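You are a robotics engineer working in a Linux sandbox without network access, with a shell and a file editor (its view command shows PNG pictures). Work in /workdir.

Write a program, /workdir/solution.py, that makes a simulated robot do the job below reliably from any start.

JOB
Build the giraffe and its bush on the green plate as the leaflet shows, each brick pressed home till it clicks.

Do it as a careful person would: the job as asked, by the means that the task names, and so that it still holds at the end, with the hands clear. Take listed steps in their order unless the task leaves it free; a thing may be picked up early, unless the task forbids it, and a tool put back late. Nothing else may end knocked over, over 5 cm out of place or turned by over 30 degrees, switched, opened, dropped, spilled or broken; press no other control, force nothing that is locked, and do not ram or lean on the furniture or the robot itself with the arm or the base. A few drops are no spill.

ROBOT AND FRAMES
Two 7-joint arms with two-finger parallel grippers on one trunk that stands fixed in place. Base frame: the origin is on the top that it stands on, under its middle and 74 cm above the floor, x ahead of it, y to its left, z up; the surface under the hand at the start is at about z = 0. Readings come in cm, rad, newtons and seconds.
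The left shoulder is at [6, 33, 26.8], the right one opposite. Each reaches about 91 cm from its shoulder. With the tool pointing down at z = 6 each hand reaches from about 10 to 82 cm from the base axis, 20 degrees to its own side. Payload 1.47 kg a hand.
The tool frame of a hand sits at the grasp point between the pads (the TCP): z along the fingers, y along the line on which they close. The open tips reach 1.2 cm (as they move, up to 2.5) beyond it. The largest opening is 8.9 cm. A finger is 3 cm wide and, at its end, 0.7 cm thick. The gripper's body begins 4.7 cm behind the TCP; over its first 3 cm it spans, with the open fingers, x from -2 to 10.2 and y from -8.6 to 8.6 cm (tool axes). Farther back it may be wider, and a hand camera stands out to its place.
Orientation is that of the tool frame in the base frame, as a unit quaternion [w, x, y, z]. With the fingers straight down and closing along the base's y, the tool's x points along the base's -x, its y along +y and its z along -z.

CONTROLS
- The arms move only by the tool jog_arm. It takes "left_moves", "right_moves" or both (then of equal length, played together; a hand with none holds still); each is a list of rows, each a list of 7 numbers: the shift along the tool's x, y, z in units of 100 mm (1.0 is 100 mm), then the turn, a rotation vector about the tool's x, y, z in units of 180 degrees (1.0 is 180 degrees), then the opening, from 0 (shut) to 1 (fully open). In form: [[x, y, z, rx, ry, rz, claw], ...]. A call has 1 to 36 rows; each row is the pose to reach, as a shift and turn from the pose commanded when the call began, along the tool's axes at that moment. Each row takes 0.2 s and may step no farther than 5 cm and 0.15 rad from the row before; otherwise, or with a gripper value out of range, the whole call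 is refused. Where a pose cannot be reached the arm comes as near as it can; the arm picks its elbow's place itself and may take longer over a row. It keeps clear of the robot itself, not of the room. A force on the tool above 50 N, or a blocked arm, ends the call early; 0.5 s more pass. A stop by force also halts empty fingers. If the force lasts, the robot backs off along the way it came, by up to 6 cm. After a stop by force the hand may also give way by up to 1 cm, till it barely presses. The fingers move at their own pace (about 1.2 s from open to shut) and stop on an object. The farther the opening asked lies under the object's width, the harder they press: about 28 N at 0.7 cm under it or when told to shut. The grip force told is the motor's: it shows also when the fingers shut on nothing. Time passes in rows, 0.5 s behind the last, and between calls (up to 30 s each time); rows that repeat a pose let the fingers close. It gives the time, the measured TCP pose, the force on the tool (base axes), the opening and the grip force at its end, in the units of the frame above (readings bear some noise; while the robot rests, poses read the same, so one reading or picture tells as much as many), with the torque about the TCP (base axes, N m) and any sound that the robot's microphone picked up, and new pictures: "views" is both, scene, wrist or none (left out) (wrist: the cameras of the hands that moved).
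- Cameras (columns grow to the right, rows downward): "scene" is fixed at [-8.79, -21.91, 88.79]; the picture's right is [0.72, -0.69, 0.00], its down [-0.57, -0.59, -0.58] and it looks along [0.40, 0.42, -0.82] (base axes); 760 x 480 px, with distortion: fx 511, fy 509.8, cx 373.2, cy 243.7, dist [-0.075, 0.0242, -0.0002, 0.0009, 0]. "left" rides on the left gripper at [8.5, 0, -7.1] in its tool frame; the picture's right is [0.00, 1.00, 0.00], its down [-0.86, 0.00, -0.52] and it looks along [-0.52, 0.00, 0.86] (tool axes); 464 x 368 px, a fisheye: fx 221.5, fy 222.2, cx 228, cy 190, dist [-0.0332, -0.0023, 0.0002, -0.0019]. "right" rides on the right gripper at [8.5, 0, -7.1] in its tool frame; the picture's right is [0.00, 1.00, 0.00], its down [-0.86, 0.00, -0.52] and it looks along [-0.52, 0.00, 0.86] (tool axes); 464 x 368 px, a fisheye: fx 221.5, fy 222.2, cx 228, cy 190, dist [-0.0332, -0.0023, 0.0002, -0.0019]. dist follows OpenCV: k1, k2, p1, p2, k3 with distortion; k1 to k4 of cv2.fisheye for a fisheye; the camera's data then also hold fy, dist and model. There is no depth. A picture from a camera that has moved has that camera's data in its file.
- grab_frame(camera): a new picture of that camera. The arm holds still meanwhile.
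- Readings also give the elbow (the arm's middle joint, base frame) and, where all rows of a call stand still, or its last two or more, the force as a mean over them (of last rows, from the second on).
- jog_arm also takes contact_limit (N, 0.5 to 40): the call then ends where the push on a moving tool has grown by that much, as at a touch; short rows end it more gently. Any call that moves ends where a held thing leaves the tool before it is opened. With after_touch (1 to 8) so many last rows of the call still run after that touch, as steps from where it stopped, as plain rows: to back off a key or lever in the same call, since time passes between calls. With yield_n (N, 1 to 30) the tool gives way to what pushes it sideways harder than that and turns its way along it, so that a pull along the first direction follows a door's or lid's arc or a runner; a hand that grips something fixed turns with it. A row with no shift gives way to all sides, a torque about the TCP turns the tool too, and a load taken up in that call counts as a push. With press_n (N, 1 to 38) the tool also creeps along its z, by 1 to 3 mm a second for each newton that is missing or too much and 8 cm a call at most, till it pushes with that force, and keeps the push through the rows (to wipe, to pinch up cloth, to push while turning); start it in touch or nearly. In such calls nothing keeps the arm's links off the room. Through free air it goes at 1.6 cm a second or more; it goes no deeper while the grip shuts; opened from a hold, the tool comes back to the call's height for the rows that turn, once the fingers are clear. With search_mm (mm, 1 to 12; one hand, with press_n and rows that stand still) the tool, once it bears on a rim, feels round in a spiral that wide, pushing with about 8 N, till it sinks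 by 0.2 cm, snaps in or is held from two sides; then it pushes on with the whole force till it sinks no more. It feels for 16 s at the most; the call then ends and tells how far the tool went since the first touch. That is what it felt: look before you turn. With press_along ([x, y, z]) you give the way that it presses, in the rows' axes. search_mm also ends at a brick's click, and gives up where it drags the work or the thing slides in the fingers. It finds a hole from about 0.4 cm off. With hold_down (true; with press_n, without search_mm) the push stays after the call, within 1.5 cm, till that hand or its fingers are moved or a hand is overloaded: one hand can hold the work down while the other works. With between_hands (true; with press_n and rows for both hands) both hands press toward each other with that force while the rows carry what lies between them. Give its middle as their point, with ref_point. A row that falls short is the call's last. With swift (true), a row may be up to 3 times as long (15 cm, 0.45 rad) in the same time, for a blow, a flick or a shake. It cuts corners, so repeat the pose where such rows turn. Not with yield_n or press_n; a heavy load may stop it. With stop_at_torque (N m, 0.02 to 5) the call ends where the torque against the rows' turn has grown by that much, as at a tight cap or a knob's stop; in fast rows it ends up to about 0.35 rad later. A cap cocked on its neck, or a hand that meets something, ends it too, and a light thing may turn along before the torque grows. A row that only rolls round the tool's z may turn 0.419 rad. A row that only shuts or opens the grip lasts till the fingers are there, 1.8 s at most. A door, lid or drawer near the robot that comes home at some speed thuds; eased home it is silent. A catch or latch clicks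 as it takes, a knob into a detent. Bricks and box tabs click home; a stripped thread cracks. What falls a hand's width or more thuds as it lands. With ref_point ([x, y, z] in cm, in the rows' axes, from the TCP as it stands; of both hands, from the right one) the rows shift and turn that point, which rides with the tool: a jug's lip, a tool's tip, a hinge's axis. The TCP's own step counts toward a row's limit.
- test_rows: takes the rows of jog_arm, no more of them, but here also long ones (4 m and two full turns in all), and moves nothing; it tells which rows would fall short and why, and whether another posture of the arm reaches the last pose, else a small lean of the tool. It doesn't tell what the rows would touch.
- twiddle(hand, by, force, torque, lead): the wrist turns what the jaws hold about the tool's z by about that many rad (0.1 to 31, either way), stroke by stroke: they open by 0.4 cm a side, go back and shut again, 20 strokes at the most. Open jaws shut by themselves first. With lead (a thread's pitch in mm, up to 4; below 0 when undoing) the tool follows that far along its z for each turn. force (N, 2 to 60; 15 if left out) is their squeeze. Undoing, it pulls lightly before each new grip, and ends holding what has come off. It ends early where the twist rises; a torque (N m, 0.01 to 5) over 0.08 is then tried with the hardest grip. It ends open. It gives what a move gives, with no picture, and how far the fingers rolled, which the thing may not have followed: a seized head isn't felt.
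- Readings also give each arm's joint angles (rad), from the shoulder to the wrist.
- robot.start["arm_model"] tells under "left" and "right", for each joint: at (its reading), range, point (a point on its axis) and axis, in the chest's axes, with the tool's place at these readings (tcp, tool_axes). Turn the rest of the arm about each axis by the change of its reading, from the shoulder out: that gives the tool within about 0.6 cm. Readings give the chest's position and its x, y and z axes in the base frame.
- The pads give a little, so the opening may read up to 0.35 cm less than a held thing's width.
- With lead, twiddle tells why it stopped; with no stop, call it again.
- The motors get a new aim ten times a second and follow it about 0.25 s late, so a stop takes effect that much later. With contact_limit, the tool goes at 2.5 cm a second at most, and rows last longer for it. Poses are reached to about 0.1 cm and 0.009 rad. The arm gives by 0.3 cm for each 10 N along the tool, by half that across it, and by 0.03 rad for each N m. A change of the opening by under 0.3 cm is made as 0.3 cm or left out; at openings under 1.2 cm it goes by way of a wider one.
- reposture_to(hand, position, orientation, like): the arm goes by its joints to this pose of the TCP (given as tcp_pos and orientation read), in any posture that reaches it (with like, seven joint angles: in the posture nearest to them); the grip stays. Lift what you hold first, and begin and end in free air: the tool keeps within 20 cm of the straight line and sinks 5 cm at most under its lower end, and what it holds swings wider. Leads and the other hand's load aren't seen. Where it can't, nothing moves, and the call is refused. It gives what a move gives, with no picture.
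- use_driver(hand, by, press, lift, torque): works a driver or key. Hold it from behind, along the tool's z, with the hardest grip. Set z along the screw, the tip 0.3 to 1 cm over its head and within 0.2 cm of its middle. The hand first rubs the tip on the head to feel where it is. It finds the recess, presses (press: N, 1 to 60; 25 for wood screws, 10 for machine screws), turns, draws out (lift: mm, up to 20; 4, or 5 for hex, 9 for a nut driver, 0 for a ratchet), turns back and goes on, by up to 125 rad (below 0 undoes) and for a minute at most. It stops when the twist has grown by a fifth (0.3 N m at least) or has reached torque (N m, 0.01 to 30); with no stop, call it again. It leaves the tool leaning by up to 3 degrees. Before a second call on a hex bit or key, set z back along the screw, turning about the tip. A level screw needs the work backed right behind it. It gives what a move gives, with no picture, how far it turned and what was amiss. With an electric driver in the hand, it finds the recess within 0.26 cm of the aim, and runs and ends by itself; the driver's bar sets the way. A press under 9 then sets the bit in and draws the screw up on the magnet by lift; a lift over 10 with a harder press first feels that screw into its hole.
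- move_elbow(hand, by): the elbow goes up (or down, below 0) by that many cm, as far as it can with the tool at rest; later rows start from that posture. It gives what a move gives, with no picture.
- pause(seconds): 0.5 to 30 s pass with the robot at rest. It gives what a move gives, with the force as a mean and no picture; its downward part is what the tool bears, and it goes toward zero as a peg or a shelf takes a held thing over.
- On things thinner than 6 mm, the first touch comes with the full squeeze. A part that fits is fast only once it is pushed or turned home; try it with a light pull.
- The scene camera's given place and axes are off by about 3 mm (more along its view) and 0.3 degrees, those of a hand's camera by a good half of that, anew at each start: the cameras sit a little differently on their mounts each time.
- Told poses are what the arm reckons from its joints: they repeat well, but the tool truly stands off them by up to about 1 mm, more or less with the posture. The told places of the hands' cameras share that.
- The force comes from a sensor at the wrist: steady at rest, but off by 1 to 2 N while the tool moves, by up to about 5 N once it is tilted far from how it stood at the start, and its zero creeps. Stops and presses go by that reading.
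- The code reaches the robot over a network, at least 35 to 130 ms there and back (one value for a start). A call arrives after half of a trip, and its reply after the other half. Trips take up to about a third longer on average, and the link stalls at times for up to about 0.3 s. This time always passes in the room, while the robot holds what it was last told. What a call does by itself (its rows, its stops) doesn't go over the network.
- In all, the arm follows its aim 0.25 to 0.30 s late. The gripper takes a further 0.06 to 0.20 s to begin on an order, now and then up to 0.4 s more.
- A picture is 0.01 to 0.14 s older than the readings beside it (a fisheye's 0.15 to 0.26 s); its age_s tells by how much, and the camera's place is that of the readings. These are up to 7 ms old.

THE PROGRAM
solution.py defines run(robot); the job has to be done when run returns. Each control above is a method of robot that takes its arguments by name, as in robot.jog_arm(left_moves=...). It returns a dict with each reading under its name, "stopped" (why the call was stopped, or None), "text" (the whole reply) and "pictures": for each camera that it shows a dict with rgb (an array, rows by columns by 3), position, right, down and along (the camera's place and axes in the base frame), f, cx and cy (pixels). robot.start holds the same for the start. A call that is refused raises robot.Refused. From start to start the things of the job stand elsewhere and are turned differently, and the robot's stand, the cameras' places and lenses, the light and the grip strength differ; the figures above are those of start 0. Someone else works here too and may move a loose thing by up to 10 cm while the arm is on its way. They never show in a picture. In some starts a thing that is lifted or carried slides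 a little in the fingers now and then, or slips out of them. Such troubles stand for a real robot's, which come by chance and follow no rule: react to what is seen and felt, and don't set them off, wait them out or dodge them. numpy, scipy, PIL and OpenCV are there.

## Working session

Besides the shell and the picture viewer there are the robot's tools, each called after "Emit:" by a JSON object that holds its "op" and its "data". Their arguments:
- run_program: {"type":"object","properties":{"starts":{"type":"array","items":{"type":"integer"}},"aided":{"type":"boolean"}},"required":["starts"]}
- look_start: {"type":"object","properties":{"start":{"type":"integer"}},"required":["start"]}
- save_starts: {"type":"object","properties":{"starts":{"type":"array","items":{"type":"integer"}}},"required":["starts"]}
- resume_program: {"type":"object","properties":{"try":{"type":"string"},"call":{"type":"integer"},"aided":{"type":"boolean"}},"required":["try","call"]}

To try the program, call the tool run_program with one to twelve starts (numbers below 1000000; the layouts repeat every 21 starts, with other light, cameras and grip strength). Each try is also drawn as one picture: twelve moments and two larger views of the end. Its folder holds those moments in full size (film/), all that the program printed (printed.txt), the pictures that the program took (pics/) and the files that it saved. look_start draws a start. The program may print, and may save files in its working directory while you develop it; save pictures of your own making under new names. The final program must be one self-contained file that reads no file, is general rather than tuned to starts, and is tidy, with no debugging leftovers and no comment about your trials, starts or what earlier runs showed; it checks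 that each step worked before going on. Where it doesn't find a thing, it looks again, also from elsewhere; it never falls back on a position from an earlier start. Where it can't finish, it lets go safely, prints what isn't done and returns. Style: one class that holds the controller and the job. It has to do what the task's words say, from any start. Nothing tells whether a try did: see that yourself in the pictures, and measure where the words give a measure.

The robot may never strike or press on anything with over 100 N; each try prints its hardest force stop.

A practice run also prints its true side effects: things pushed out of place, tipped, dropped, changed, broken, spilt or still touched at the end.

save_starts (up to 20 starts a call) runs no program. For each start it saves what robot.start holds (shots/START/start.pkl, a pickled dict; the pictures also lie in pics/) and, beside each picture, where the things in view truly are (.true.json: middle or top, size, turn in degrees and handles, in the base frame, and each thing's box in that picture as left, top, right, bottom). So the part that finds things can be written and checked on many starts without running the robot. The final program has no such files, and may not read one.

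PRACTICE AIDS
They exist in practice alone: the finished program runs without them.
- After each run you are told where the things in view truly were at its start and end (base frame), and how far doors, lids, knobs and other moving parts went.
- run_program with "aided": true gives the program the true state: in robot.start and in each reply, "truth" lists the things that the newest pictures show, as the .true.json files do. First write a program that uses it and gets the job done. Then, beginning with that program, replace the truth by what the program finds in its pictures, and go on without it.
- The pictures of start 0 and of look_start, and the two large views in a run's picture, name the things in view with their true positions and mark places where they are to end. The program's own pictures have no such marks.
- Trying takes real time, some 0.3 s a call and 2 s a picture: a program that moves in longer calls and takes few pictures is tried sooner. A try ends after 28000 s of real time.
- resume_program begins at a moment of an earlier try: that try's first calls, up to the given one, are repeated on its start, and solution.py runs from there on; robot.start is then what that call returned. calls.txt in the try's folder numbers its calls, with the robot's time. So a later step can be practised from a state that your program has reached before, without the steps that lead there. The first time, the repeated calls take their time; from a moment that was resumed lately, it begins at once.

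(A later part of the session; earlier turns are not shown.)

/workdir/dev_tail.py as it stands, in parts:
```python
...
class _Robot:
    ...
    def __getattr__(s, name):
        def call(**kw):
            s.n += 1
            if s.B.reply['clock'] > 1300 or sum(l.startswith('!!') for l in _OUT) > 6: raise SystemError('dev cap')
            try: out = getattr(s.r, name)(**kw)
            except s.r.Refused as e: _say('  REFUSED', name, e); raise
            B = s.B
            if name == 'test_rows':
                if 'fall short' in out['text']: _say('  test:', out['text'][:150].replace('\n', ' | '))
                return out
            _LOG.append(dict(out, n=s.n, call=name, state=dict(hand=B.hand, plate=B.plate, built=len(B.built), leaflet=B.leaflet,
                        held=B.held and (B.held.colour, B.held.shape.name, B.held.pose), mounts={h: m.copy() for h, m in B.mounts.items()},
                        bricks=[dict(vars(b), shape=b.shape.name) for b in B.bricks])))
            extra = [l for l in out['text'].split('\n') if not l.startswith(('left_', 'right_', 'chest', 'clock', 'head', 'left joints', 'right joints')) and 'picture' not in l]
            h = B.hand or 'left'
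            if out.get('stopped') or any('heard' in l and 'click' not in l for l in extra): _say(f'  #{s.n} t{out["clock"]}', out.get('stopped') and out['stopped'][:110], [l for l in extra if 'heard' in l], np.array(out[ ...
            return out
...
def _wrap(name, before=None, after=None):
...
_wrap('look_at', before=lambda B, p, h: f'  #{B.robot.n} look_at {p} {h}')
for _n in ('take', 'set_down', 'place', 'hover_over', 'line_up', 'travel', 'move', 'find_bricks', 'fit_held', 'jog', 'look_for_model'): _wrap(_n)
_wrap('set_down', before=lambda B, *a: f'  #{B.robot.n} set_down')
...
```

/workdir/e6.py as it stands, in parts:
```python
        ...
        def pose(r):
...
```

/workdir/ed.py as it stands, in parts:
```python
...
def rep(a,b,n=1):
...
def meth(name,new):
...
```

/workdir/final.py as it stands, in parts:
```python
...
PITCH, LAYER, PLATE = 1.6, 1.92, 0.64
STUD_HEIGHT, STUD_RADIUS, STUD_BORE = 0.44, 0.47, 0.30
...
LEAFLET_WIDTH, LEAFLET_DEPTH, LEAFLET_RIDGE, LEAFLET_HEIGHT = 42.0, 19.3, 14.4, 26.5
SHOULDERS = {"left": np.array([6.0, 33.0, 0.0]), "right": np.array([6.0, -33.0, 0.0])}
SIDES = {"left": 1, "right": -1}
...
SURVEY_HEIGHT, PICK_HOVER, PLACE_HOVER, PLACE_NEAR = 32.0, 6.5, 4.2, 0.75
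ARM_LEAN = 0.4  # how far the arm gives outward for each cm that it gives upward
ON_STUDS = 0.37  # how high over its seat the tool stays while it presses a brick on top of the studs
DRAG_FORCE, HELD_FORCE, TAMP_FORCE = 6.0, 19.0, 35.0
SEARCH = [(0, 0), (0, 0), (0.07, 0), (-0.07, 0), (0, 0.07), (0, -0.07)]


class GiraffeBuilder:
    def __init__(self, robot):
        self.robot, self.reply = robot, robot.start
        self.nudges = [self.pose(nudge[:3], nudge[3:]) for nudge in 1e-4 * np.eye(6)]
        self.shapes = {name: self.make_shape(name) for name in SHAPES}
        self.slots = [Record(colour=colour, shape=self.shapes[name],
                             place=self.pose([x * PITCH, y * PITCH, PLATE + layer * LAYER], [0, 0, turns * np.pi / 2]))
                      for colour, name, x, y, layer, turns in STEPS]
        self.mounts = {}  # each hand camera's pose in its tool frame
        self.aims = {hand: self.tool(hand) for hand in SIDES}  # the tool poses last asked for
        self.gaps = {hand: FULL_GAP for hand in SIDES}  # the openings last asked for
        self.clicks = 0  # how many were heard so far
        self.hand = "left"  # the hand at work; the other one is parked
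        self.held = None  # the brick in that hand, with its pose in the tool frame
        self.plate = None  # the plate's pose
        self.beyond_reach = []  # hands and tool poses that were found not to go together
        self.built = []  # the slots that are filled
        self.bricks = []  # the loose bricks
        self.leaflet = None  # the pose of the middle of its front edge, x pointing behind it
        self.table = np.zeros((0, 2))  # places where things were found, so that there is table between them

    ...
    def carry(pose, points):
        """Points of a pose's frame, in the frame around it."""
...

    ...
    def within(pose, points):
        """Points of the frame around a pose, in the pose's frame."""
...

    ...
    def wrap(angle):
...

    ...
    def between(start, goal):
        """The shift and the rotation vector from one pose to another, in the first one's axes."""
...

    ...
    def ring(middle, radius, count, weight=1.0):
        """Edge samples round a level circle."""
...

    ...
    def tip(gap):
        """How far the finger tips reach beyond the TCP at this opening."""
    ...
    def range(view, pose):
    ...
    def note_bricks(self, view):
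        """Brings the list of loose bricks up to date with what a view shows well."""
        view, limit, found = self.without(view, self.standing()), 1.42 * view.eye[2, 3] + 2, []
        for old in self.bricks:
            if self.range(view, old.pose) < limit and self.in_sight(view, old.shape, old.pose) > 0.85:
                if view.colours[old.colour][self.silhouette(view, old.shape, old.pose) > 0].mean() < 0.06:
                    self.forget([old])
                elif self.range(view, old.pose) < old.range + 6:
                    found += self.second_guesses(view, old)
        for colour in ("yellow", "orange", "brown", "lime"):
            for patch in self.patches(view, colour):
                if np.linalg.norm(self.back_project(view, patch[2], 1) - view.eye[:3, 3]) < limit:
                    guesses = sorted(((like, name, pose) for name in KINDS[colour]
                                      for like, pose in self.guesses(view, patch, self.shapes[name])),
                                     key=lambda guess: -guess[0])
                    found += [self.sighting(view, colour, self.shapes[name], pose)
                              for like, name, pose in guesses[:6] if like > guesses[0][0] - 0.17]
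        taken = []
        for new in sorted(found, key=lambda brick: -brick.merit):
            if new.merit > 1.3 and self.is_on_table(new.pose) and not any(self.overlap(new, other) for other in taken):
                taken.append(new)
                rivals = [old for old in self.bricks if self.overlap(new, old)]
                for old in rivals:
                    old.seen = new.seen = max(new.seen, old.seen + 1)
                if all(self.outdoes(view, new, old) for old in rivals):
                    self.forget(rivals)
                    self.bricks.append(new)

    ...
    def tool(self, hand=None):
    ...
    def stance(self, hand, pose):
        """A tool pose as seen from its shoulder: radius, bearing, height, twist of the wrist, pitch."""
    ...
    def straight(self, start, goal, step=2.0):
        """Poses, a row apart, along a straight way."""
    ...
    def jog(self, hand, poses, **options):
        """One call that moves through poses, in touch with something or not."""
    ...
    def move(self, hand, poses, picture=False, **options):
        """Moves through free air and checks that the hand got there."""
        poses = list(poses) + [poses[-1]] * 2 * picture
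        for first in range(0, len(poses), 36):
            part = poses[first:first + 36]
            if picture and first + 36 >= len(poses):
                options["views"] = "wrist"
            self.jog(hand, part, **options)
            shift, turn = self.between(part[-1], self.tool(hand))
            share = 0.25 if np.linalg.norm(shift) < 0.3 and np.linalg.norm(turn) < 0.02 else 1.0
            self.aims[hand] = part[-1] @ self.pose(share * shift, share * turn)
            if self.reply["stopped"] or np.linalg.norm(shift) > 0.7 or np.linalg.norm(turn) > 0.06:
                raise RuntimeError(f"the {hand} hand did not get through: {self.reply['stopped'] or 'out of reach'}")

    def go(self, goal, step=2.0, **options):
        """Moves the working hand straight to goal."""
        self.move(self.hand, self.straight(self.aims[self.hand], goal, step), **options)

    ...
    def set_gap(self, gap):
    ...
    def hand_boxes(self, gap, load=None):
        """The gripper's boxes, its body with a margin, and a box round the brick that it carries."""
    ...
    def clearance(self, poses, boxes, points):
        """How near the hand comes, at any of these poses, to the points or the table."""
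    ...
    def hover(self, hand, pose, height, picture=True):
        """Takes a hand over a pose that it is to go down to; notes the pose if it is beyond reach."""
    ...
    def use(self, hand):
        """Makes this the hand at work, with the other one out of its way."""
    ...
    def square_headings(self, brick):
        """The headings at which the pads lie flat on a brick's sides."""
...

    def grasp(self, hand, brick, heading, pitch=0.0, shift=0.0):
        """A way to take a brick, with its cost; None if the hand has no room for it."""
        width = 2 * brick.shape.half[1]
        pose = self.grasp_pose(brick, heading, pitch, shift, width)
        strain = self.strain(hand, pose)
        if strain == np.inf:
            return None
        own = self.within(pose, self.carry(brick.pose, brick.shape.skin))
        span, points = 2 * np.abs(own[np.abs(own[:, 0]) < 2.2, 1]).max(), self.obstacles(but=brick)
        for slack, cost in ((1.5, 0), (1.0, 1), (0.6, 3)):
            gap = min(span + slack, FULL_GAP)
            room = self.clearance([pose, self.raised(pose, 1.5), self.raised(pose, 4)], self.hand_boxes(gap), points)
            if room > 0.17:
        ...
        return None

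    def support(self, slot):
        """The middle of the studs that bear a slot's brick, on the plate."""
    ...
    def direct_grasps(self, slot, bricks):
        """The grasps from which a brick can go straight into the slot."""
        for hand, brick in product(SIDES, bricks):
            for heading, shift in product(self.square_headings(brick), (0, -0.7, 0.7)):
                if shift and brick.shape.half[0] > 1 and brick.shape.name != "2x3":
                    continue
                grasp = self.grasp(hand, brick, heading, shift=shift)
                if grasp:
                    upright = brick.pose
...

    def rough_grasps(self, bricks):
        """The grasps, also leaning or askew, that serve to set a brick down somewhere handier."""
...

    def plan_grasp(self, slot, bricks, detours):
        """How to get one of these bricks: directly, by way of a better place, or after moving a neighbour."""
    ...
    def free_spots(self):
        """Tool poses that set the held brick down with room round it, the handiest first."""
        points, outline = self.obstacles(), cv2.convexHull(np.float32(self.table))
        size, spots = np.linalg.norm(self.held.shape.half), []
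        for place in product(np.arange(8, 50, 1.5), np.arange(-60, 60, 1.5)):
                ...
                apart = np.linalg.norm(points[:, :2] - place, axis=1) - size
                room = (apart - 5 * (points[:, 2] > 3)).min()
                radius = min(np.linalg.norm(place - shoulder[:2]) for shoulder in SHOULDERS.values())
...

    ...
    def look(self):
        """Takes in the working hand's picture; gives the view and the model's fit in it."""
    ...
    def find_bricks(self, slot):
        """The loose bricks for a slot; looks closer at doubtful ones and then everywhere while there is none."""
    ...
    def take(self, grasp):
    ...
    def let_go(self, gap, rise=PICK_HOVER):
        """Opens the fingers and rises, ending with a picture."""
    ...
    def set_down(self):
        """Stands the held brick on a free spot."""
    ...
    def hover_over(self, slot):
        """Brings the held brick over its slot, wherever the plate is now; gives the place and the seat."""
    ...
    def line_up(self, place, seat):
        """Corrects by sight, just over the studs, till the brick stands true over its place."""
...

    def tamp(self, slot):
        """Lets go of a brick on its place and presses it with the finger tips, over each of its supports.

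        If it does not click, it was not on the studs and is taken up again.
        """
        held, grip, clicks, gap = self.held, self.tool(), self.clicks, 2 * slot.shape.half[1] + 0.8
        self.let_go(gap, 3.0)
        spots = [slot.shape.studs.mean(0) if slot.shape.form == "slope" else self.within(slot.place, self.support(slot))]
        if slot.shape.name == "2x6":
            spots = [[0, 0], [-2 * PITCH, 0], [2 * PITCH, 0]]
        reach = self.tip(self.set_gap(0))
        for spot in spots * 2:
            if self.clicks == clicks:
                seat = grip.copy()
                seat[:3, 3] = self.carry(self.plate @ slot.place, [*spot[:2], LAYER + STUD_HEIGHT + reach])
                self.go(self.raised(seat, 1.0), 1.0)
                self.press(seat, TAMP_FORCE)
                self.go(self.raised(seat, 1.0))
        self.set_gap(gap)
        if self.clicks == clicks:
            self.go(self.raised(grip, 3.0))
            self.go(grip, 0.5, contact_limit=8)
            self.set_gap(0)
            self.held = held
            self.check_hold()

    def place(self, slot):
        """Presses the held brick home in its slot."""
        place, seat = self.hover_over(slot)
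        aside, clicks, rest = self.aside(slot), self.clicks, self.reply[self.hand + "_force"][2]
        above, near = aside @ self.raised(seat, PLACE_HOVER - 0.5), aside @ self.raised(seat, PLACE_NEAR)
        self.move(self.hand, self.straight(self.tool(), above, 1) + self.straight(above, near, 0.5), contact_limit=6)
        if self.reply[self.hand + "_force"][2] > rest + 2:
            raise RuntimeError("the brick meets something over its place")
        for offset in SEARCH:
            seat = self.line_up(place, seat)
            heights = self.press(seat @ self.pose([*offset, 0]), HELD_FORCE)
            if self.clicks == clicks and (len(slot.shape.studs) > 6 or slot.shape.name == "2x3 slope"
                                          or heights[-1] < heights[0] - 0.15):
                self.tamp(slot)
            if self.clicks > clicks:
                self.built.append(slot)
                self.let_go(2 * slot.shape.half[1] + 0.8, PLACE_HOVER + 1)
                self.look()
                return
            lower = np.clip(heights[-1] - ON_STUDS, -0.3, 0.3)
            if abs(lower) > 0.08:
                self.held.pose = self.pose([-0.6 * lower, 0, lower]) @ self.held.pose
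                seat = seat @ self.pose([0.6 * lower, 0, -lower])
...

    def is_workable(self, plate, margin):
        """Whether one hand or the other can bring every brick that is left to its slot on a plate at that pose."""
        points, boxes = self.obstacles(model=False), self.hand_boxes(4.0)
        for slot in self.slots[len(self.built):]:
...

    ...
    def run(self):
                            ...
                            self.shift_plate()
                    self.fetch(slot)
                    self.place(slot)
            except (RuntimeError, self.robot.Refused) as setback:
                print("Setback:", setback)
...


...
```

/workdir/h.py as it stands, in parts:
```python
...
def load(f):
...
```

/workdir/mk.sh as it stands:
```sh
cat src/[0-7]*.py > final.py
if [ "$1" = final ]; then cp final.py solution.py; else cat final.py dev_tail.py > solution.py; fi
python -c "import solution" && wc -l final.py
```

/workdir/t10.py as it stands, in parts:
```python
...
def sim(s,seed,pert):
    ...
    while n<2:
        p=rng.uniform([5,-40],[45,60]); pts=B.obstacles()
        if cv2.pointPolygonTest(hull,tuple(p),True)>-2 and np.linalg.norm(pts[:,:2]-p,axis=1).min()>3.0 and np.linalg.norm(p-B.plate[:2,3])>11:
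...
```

```bash
cd /workdir; cp -r src src_v2; cat > p5.py <<'EOF'
from ed import *
rep('''ON_STUDS = 0.37  # how high over its seat the tool stays while it presses a brick on top of the studs
DRAG_FORCE, HELD_FORCE, TAMP_FORCE = 6.0, 19.0, 35.0
SEARCH = [(0, 0), (0, 0), (0.07, 0), (-0.07, 0), (0, 0.07), (0, -0.07)]
''','''ON_STUDS = 0.37  # how high over its seat the tool stays while the brick stands on top of the studs
DRAG_FORCE, HELD_FORCE, TAMP_FORCES = 6.0, 19.0, (30.0, 40.0)
RUB = 0.1 * np.array([(0, 0), (1, 0), (1, 1), (0, 0), (-1, -1), (-1, 0), (0, 0), (1, -1), (0, -1), (0, 0),
                      (0, 1), (-1, 1), (0, 0), (0, 0)])
SEARCH = [(0, 0), (0, 0), (0.15, 0), (-0.15, 0), (0, 0.15), (0, -0.15)]
# Ways to take a brick that is awkward to get at: the fingers' pitch (degrees) and their shift along the brick.
LEANS = [(0, 0), (-15, 0), (20, 0), (-25, 0), (-35, 0), (35, 0), (0, 0.9), (0, -0.9), (-25, 0.9), (-35, 0.9),
         (35, -0.9), (50, 0), (50, -0.9), (-35, 1.5)]
''')
rep('''        self.clicks = 0  # how many were heard so far
''','''        self.clicks = 0  # how many were heard so far
        self.rest = np.zeros(3)  # the force that the working hand last read in free air
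''')
meth('raised','''
    def raised(self, tool, height):
        """A tool pose drawn up, and back where the fingers lean."""
        return self.pose(height * np.r_[-tool[:2, 2], 1]) @ tool
''')
rep('''                raise RuntimeError(f"the {hand} hand did not get through: {self.reply['stopped'] or 'out of reach'}")
''','''                raise RuntimeError(f"the {hand} hand did not get through: {self.reply['stopped'] or 'out of reach'}")
''')
meth('obstacles','''
    def obstacles(self, but=None, steps=None):
        """Points on all that a hand has to keep clear of, with the model as it is or after so many steps (-1: none)."""
        things = self.standing(steps) + [(brick.shape, brick.pose) for brick in self.bricks if brick is not but]
        points = [self.carry(pose, shape.skin) for shape, pose in things]
        for foot, radius in ((SHOULDERS["left"], 7.7), (SHOULDERS["right"], 7.7), (np.zeros(3), 6.0)):
            points += [self.ring(foot + [0, 0, z], radius, 48 if z < 6 else 24)[:, :3] for z in range(1, 30, 2)]
        if self.leaflet is not None:
            ridge = [LEAFLET_RIDGE, 0, LEAFLET_HEIGHT]
            profile = np.vstack([np.linspace([-0.5, 0, 0], ridge, 20), np.linspace(ridge, [LEAFLET_DEPTH, 0, 0], 12)])
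            across = np.linspace([0, -LEAFLET_WIDTH / 2 - 0.5, 0], [0, LEAFLET_WIDTH / 2 + 0.5, 0], 22)
            points.append(self.carry(self.leaflet, (profile[:, None] + across).reshape(-1, 3)))
        return np.vstack(points)
''')
rep('self.obstacles(model=False)','self.obstacles(steps=-1)',None)
meth('standing','''
    def standing(self, steps=None):
        """The model's parts as (shape, pose): as it is, or after so many steps."""
        parts = [(self.shapes["plate"], np.eye(4))] + [(slot.shape, slot.place) for slot in self.slots]
        count = 1 + (len(self.built) if steps is None else steps)
        return [] if self.plate is None else [(shape, self.plate @ place) for shape, place in parts[:count]]
''')
rep('def grasp(self, hand, brick, heading, pitch=0.0, shift=0.0):','def grasp(self, hand, brick, points, heading, pitch=0.0, shift=0.0):')
rep('''        span, points = 2 * np.abs(own[np.abs(own[:, 0]) < 2.2, 1]).max(), self.obstacles(but=brick)
''','''        span = 2 * np.abs(own[np.abs(own[:, 0]) < 2.2, 1]).max()
        if self.clearance([pose], self.hand_boxes(width), points) < 0.1:
            return None
''')
rep('''        for hand, brick in product(SIDES, bricks):
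            for heading, shift in product(self.square_headings(brick), (0, -0.7, 0.7)):''','''        for hand, brick in product(SIDES, bricks):
            points = self.obstacles(but=brick)
            for heading, shift in product(self.square_headings(brick), (0, -0.7, 0.7)):''')
rep('self.grasp(hand, brick, heading, shift=shift)','self.grasp(hand, brick, points, heading, shift=shift)')
meth('rough_grasps','''
    def rough_grasps(self, bricks, steps=None):
        """The grasps, also leaning or askew, that serve to set a brick down somewhere handier."""
        for hand, brick in product(SIDES, bricks):
            square = self.square_headings(brick)[::3 if len(brick.shape.studs) == 1 else 1]
            bearing, points = self.stance(hand, brick.pose)[1], self.obstacles(brick, steps)
            for heading in [*square, *(bearing + np.radians([0, -20, 20, -40, 40]))]:
                askew = 0 if brick.shape.form == "round" else np.abs(self.wrap(square - heading)).min()
                grasps = (self.grasp(hand, brick, points, heading, np.radians(pitch), shift) for pitch, shift in LEANS)
                for grasp in islice(filter(None, grasps), 3):
                    lean = abs(self.stance(hand, grasp.pose)[4]) + 0.3 * np.hypot(*(grasp.pose - brick.pose)[:2, 3])
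                    grasp.cost += 16 + 5 * lean + 9 * askew + 10 * (askew > 0.65)
                    grasp.hold, grasp.seat = np.linalg.inv(grasp.pose) @ brick.pose, None
                    yield grasp
''')
rep('''        points, outline = self.obstacles(), cv2.convexHull(np.float32(self.table))
        size, spots''','''        points, outline = self.obstacles(steps=len(self.slots)), cv2.convexHull(np.float32(self.table))
        size, spots''')
rep('room = (apart - 5 * (points[:, 2] > 3)).min()','room = (apart - np.clip(points[:, 2] - 2, 0, 6)).min()')
rep('''    def go(self, goal, step=2.0, **options):''','''    def load(self):
        """The force on the working hand, less what it read in free air."""
        return self.reply[self.hand + "_force"] - self.rest

    def go(self, goal, step=2.0, **options):''')
meth('fetch','''
    def pick(self, plan):
        """Takes a brick by the grasp that plan gives, once a picture from just over it has confirmed that grasp."""
        for _ in range(20):
            grasp = plan()
            if grasp is None:
                break
            self.use(grasp.hand)
            self.gaps[self.hand] = grasp.gap
            shift, turn = self.between(self.tool(), self.raised(grasp.pose, PICK_HOVER))
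            if np.linalg.norm(shift) < 2.5 and np.linalg.norm(turn) < 0.3 and grasp.brick.clock >= self.reply["clock"]:
                self.take(grasp)
                return grasp
            if self.hover(self.hand, grasp.pose, PICK_HOVER):
                self.look()
                if any(brick is grasp.brick for brick in self.bricks):
                    grasp.brick.seen = 1
        return None

    def fetch(self, slot):
        """Gets a brick for the slot into a hand, held so that it can go there."""
        for detours in range(5):
            grasp = self.pick(lambda: self.plan_grasp(slot, self.find_bricks(slot), detours))
            if grasp is None:
                break
            if grasp.seat is not None:
                return
            self.set_down()
        raise RuntimeError(f"no hand can get at a {slot.colour} {slot.shape.name} brick")

    def hemmed_in(self):
        """The loose bricks that the growing model will put out of reach before their turn comes."""
        for brick in self.bricks:
            turn = max((step for step, slot in enumerate(self.slots)
                        if slot.colour == brick.colour and slot.shape is brick.shape), default=0)
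            if turn > len(self.built) and brick.seen > 1 and np.linalg.norm((brick.pose - self.plate)[:3, 3]) < 17:
                if len(list(islice(self.rough_grasps([brick], turn), 5))) < 5:
                    yield brick

    def clear_site(self):
        """Moves such bricks away while there is room to take them."""
        for _ in range(3):
            if not self.pick(lambda: min(self.rough_grasps(list(self.hemmed_in())), default=None,
                                         key=lambda grasp: grasp.cost)):
                break
            self.set_down()
''')
meth('press','''
    def inward(self, tool):
        """The level direction from a tool pose to the working hand's shoulder."""
        return np.r_[(SHOULDERS[self.hand] - tool[:3, 3])[:2] / self.stance(self.hand, tool)[0], 0]

    def touch(self, level):
        """Comes down from free air to about that tool pose; gives the height at which it meets something."""
        self.rest = np.array(self.reply[self.hand + "_force"])
        for heights in ((0.35, 0.1, -0.12), (-0.24,), (-0.36,), (-0.5,), (-0.7,)):
            self.jog(self.hand, [self.raised(level, height) for height in heights])
            if self.load()[2] > 1.6:
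                return self.tool()[2, 3]
        raise RuntimeError("there is nothing where the hand is to press")

    def rub(self, level):
        """Rubs the brick lightly to and fro on the studs, so that it drops into their lead-in."""
        depths = np.linspace(0.04, 0.22, len(RUB))
        lean = ARM_LEAN * self.inward(level) - [0, 0, 1]
        self.jog(self.hand, [self.raised(level, 0.2)] * 2 + [self.pose(depth * lean) @ level @ self.pose([*shift, 0])
                                                            for shift, depth in zip(RUB, depths)])

    def press(self, most):
        """Presses straight down till it clicks or the force is at its most; gives how far the hand sank.

        The arm gives outward under the push, so each step leans inward and also
        yields to the sideways force that is left. At the end the push is taken off.
        """
        hand, clicks, start = self.hand, self.clicks, self.tool()
        self.trace = []
        for _ in range(16):
            force, off = self.load(), (self.tool() - start)[:3, 3]
            self.trace.append((*force, *off, self.clicks - clicks))
            if self.clicks > clicks or force[2] > most or off[2] < -0.8:
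                break
            depth = 0.25 if force[2] < most - 5 else 0.12
            step = np.r_[0.012 * force[:2] - 0.6 * off[:2], -depth] + ARM_LEAN * depth * self.inward(start)
            self.jog(hand, self.straight(self.aims[hand], self.pose(step) @ self.aims[hand], 0.14))
        self.jog(hand, self.straight(self.aims[hand], self.tool(), 0.5))
        return start[2, 3] - self.tool()[2, 3]
''')
meth('tamp','''
    def tamp(self, slot):
        """Lets go of a brick that has found the studs and presses it with the finger tips over its supports.

        Gives how far it sank.
        """
        grip, clicks, sunk = self.tool(), self.clicks, {}
        self.let_go(2 * slot.shape.half[1] + 0.8, 3.0)
        spots = [slot.shape.studs.mean(0) if slot.shape.form == "slope" else self.within(slot.place, self.support(slot))]
        if slot.shape.name == "2x6":
            spots = [[0, 0], [-2 * PITCH, 0], [2 * PITCH, 0]]
        reach = self.tip(self.set_gap(0))
        for force, (number, spot) in product(TAMP_FORCES, enumerate(spots)):
            if self.clicks == clicks:
                level = grip.copy()
                level[:3, 3] = self.carry(self.plate @ slot.place, [*spot[:2], LAYER + STUD_HEIGHT + reach + 0.2])
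                self.go(self.raised(level, 0.8), 1.0)
                self.touch(level)
                sunk[number] = sunk.get(number, 0) + self.press(force)
                self.go(self.raised(level, 0.8))
        self.set_gap(2 * slot.shape.half[1] + 0.8)
        return max(sunk.values(), default=0.0)

    def find_studs(self, place, seat):
        """Sets the held brick into the lead-in of its studs; gives the seat as last seen.

        A first touch beside the place tells how high the brick stands on top of
        the studs, and with that how deep it sits in the fingers.
        """
        seat = self.line_up(place, seat)
        top = self.touch(self.pose(self.plate[:3, 1] * 0.22 + [0, 0, ON_STUDS]) @ seat)
        lower = np.clip(top - seat[2, 3] - ON_STUDS, -0.4, 0.4)
        if abs(lower) > 0.08:
            self.held.pose = self.pose([-0.6 * lower, 0, lower]) @ self.held.pose
            seat = self.line_up(place, seat @ self.pose([0.6 * lower, 0, -lower]))
        for offset in SEARCH:
            self.rub(self.pose([0, 0, top - seat[2, 3]]) @ seat @ self.pose([*offset, 0]))
            self.rubbed = (self.tool() - seat)[:3, 3], self.tool()[2, 3] - top, self.load()
            if self.tool()[2, 3] < top - 0.05:
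                return seat
            top = max(top, self.tool()[2, 3])
            seat = self.line_up(place, seat)
        raise RuntimeError("the brick does not find the studs")
''')
meth('place','''
    def place(self, slot):
        """Presses the held brick home in its slot."""
        place, seat = self.hover_over(slot)
        aside, clicks, gap = self.aside(slot), self.clicks, 2 * slot.shape.half[1] + 0.8
        above, near = aside @ self.raised(seat, PLACE_HOVER - 0.5), aside @ self.raised(seat, PLACE_NEAR)
        self.move(self.hand, self.straight(self.tool(), above, 1) + self.straight(above, near, 0.5), contact_limit=6)
        self.find_studs(place, seat)
        held, grip = self.held, self.tool()
        sunk = self.press(HELD_FORCE) if self.clicks == clicks else 0.0
        if self.clicks == clicks:
            sunk += self.tamp(slot)
        if self.clicks == clicks and sunk < 0.2:
            self.go(self.raised(grip, 3.0))
            self.go(grip, 0.5, contact_limit=8)
            self.set_gap(0)
            self.held = held
            raise RuntimeError("the brick does not go home")
        self.built.append(slot)
        self.let_go(gap, PLACE_HOVER + 1 if self.held else 2.5)
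        self.look()
''')
rep('''                    self.fetch(slot)
''','''                    self.clear_site()
                    self.fetch(slot)
''')
rep('except (RuntimeError, self.robot.Refused) as setback','except (RuntimeError, LookupError, self.robot.Refused) as setback')
s=open('dev_tail.py').read()
import re
s=re.sub(r"_wrap\('press'.*\n", '''_wrap('press', after=lambda B, r, f: f'  #{B.robot.n} press {f} -> clk {B.trace[-1][-1]} sunk {r:.2f} Fz {np.array(B.trace)[:,2].round(0)} z {np.array(B.trace)[:,5]} last {np.array(B.trace[-1])[3:5]} lat {np.hypot(*np.array(B.trace)[:,:2].T).max():.1f}')
_wrap('touch', after=lambda B, r, l: f'  #{B.robot.n} touch {r-l[2,3]:.2f} F {B.load()}')
_wrap('rub', after=lambda B, r, l: f'  #{B.robot.n} rub dz {(B.tool()-l)[2,3]:.2f} rad {-(B.tool()-l)[:3,3]@B.inward(l):.2f} tan {np.cross((B.tool()-l)[:3,3],B.inward(l))[2]:.2f} F {B.load()}')
''', s)
s=s.replace("('take', 'set_down', 'place',","('take', 'set_down', 'find_studs', 'place',")
open('dev_tail.py','w').write(s)
rep('''            self.rubbed = (self.tool() - seat)[:3, 3], self.tool()[2, 3] - top, self.load()
''','')
EOF
python p5.py && sh mk.sh; cat t10.py t9.py
```

```text
1356 final.py
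from t9 import *
import copy
def sim(s,seed,pert):
    B=setup(s); rng=np.random.default_rng(seed); log=[]
    hull=cv2.convexHull(np.float32(B.table))
    n=0
    while n<2:
        p=rng.uniform([5,-40],[45,60]); pts=B.obstacles()
        if cv2.pointPolygonTest(hull,tuple(p),True)>-2 and np.linalg.norm(pts[:,:2]-p,axis=1).min()>3.0 and np.linalg.norm(p-B.plate[:2,3])>11:
            B.bricks.append(Record(colour='brown',shape=B.shapes['1x1 round'],pose=B.pose([*p,0]),seen=2,merit=2,range=17,clock=0)); n+=1
    if pert:
        pts=B.obstacles(model=False)
        for _ in range(200):
            a=rng.uniform(0,7); P=B.pose([*(rng.uniform(6,10)*np.array([np.cos(a),np.sin(a)])),0])@B.plate
            if np.linalg.norm(np.maximum(np.abs(B.within(P,pts[pts[:,2]<3])[:,:2])-B.shapes['plate'].half,0),axis=1).min()>1: B.plate=P; break
    def put(hand,pose):
        B.hand=hand; x,y,z,w=Rotation.from_matrix(pose[:3,:3]).as_quat()
        B.reply={**B.reply,hand+'_tcp_pos':pose[:3,3],hand+'_orientation':[w,x,y,z],hand+'_joint angles':[0]*6+[SIDES[hand]*B.stance(hand,pose)[3]],hand+'_finger_gap':3.2}
    for h in sorted(SIDES,key=lambda h:h==B.hand): put(h,B.parking(h))
    for i,slot in enumerate(B.slots):
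        if not B.is_workable(B.plate,0):
            sh=next(B.plate_shifts(),None); D=[] if sh is None else B.drag_poses(sh)
            if not D: log.append(f'{i}:NOSHIFT{B.plate[:2,3].round(0)}' if sh is None else f'{i}:NODRAG')
            else: B.plate=sh@B.plate; log.append(f'{i}:shift{np.linalg.norm(sh[:2,3]):.1f}p{B.stance(*D[0])[4]:.1f}')
        det=0
        while True:
            g=B.plan_grasp(slot,[b for b in B.bricks if b.colour==slot.colour and b.shape is slot.shape],det)
            if g is None or det>4: return log+[f'{i}:DEAD{det}',[b.pose[:2,3].round(0) for b in B.bricks if b.colour==slot.colour and b.shape is slot.shape]]
            if g.hand!=B.hand: log.append(f'{i}:{g.hand}')
            B.forget([g.brick]); put(g.hand,g.pose); B.held=Record(colour=g.brick.colour,shape=g.brick.shape,pose=g.hold)
            if g.seat is not None: put(g.hand,g.seat); B.built.append(slot); B.held=None; break
            spots=list(islice(B.free_spots(),40)); spot=next(chain(filter(B.is_handy,spots),spots),None)
            if spot is None: return log+[f'{i}:NOSPOT']
            B.bricks.append(Record(colour=g.brick.colour,shape=g.brick.shape,pose=B.flat(spot@g.hold),seen=2,merit=2,range=17,clock=0)); put(g.hand,spot); B.held=None; det+=1; log.append(f'{i}:R')
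    return log
if __name__=='__main__':
  pert=int(sys.argv[1])
  for s in range(21):
    t0=time.time(); print(s,*sim(s,s+100*pert,pert),f'{time.time()-t0:.0f}s',flush=True)
from h import *
import sys
def setup(s):
    B=builder(); T=layout(s)
    for t in T:
        c,k=kind(t['name'])
        if k=='plate': B.plate=tpose(B,t)
        else: B.bricks.append(Record(colour=c,shape=B.shapes[k],pose=tpose(B,t),seen=2,merit=2,range=17,clock=0))
    B.table=np.vstack([b.pose[:2,3] for b in B.bricks]+[B.carry(B.plate,B.shapes['plate'].corners)[:,:2]])
    B.leaflet=LEAF[s]
    B.plate=max(B.plate,B.spun(B.plate,np.pi),key=lambda p:min(np.linalg.norm(B.carry(p,[3.2,1.6,0])-q) for q in SHOULDERS.values()))
    B.hand=min(SIDES,key=lambda h:np.linalg.norm(B.plate[:3,3]-SHOULDERS[h]))
    return B
import os
if not os.path.exists('leaf.pkl'):
    LEAF={}
    for s in range(21):
        B,v=startview(s); LEAF[s]=B.find_leaflet([v]); print(s,None if LEAF[s] is None else (LEAF[s][:2,3],np.degrees(B.yaw(LEAF[s]))))
    pickle.dump(LEAF,open('leaf.pkl','wb'))
LEAF=pickle.load(open('leaf.pkl','rb'))
if __name__=='__main__':
  for s in range(21):
    B=setup(s); t0=time.time(); w=B.is_workable(B.plate,0); w2=B.is_workable(B.spun(B.plate,np.pi),0)
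    sh=None if w else next(B.plate_shifts(),None); D=[] if sh is None else B.drag_poses(sh)
    print(s,B.plate[:2,3],w,w2,None if sh is None else sh[:2,3],len(D),D and (D[0][0],B.stance(*D[0]).round(1)),round(time.time()-t0,1))
```

```bash
cd /workdir; nproc; cat > p6.py <<'EOF'
from ed import *
rep('''"""Sets the held brick into the lead-in of its studs; gives the seat as last seen.''','''"""Sets the held brick into the lead-in of its studs; gives the tool's height on top of them.''')
rep('''            if self.tool()[2, 3] < top - 0.05:
                return seat
''','''            if self.tool()[2, 3] < top - 0.05:
                return top
''')
rep('''        self.find_studs(place, seat)
        held, grip = self.held, self.tool()
        sunk = self.press(HELD_FORCE) if self.clicks == clicks else 0.0
        if self.clicks == clicks:
            sunk += self.tamp(slot)
        if self.clicks == clicks and sunk < 0.2:
''','''        top = self.find_studs(place, seat)
        if self.clicks == clicks:
            self.press(HELD_FORCE)
        held, grip = self.held, self.tool()
        if self.clicks == clicks and top - grip[2, 3] + self.tamp(slot) < 0.3 and self.clicks == clicks:
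''')
s=open('t10.py').read()
s=s.replace('obstacles(model=False)','obstacles(steps=-1)')
s=s.replace('''        det=0
        while True:
            g=B.plan_grasp(''','''        det=0; early=3
        while True:
            g=min(B.rough_grasps(list(B.hemmed_in())),default=None,key=lambda g:g.cost) if early else None
            if g: early-=1; det-=1; log.append('E')
            else: early=0
            g=g or B.plan_grasp(''')
s=s.replace("log.append(f'{i}:R')","log.append(f'{i}:R{np.degrees(B.stance(g.hand,g.pose)[4]):.0f}')")
s=s[:s.index("if __name__")]+'''def job(a):
    t0=time.time(); return ' '.join(map(str,[a[0],*sim(*a),f'{time.time()-t0:.0f}s']))
if __name__=='__main__':
  import multiprocessing as mp
  pert=int(sys.argv[1]); cv2.setNumThreads(1)
  with mp.Pool(int(os.cpu_count())) as P:
    for l in P.imap(job,[(s,s+100*pert,pert) for s in range(21)]): print(l,flush=True)
'''
open('t10.py','w').write(s)
EOF
python p6.py && sh mk.sh && OMP_NUM_THREADS=1 python t10.py 0
```

```text
2
1355 final.py
0 0:shift3.0p0.0 2:R-25 6:R20 9:R50 15:R-15 16:R-25 4s
1 2:R-15 9:R-25 12:R-25 4s
2 2:R-15 9:R-15 11:R-15 12:R-25 15:R-15 16:R-25 4s
3 9:R50 12:R-15 16:R-25 6s
4 0:R-15 2:R-15 9:R-25 10:R-15 12:R-25 5s
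5 0:R-15 2:R-15 9:R-15 12:R-15 14:R0 14:right 16:left 4s
6 E 0:R-25 2:R-15 12:R-25 4s
7 2:R-15 9:R-25 11:R-15 12:R-25 3s
8 0:shift3.0p0.0 0:R-15 2:R-25 9:R-25 12:R-25 16:R-25 5s
9 0:R-15 2:R-25 9:R-35 12:R-15 13:right 13:R-25 16:left 16:R-15 5s
10 0:shift6.0p0.0 2:R-15 9:R-15 11:R0 13:R-25 5s
11 2:R-25 9:R35 12:R-15 5s
12 0:R-15 2:R-15 9:R-25 12:R-25 13:R-25 16:R-25 5s
13 2:R-25 9:R20 4s
14 9:R-25 12:R-15 3s
15 0:R-15 2:R-25 12:R-25 16:R-35 5s
16 2:R-15 8:R-15 9:R-25 11:R35 12:R-25 4s
17 0:shift6.7p0.0 0:R-15 2:R-25 6:R-25 9:R35 12:R-15 13:R-15 16:R-15 7s
18 0:R-15 2:R-15 9:R-25 14:R-15 4s
19 0:shift4.2p0.0 2:R-15 5:R-25 11:R0 13:R-25 4s
20 0:R-15 1:R-15 2:R-25 9:R-25 11:R-15 12:R-15 13:R-15 4s
```

```bash
cd /workdir; OMP_NUM_THREADS=1 python t10.py 1 | grep -E "DEAD|NO"; sed -i 's/> 1300 or/> 1500 or/' dev_tail.py; sh mk.sh
```

```text
10 0:NOSHIFT[ 22. -27.] 1:shift13.6p-0.3 2:R-15 9:R-15 11:R0 13:R-25 5s
1355 final.py
```

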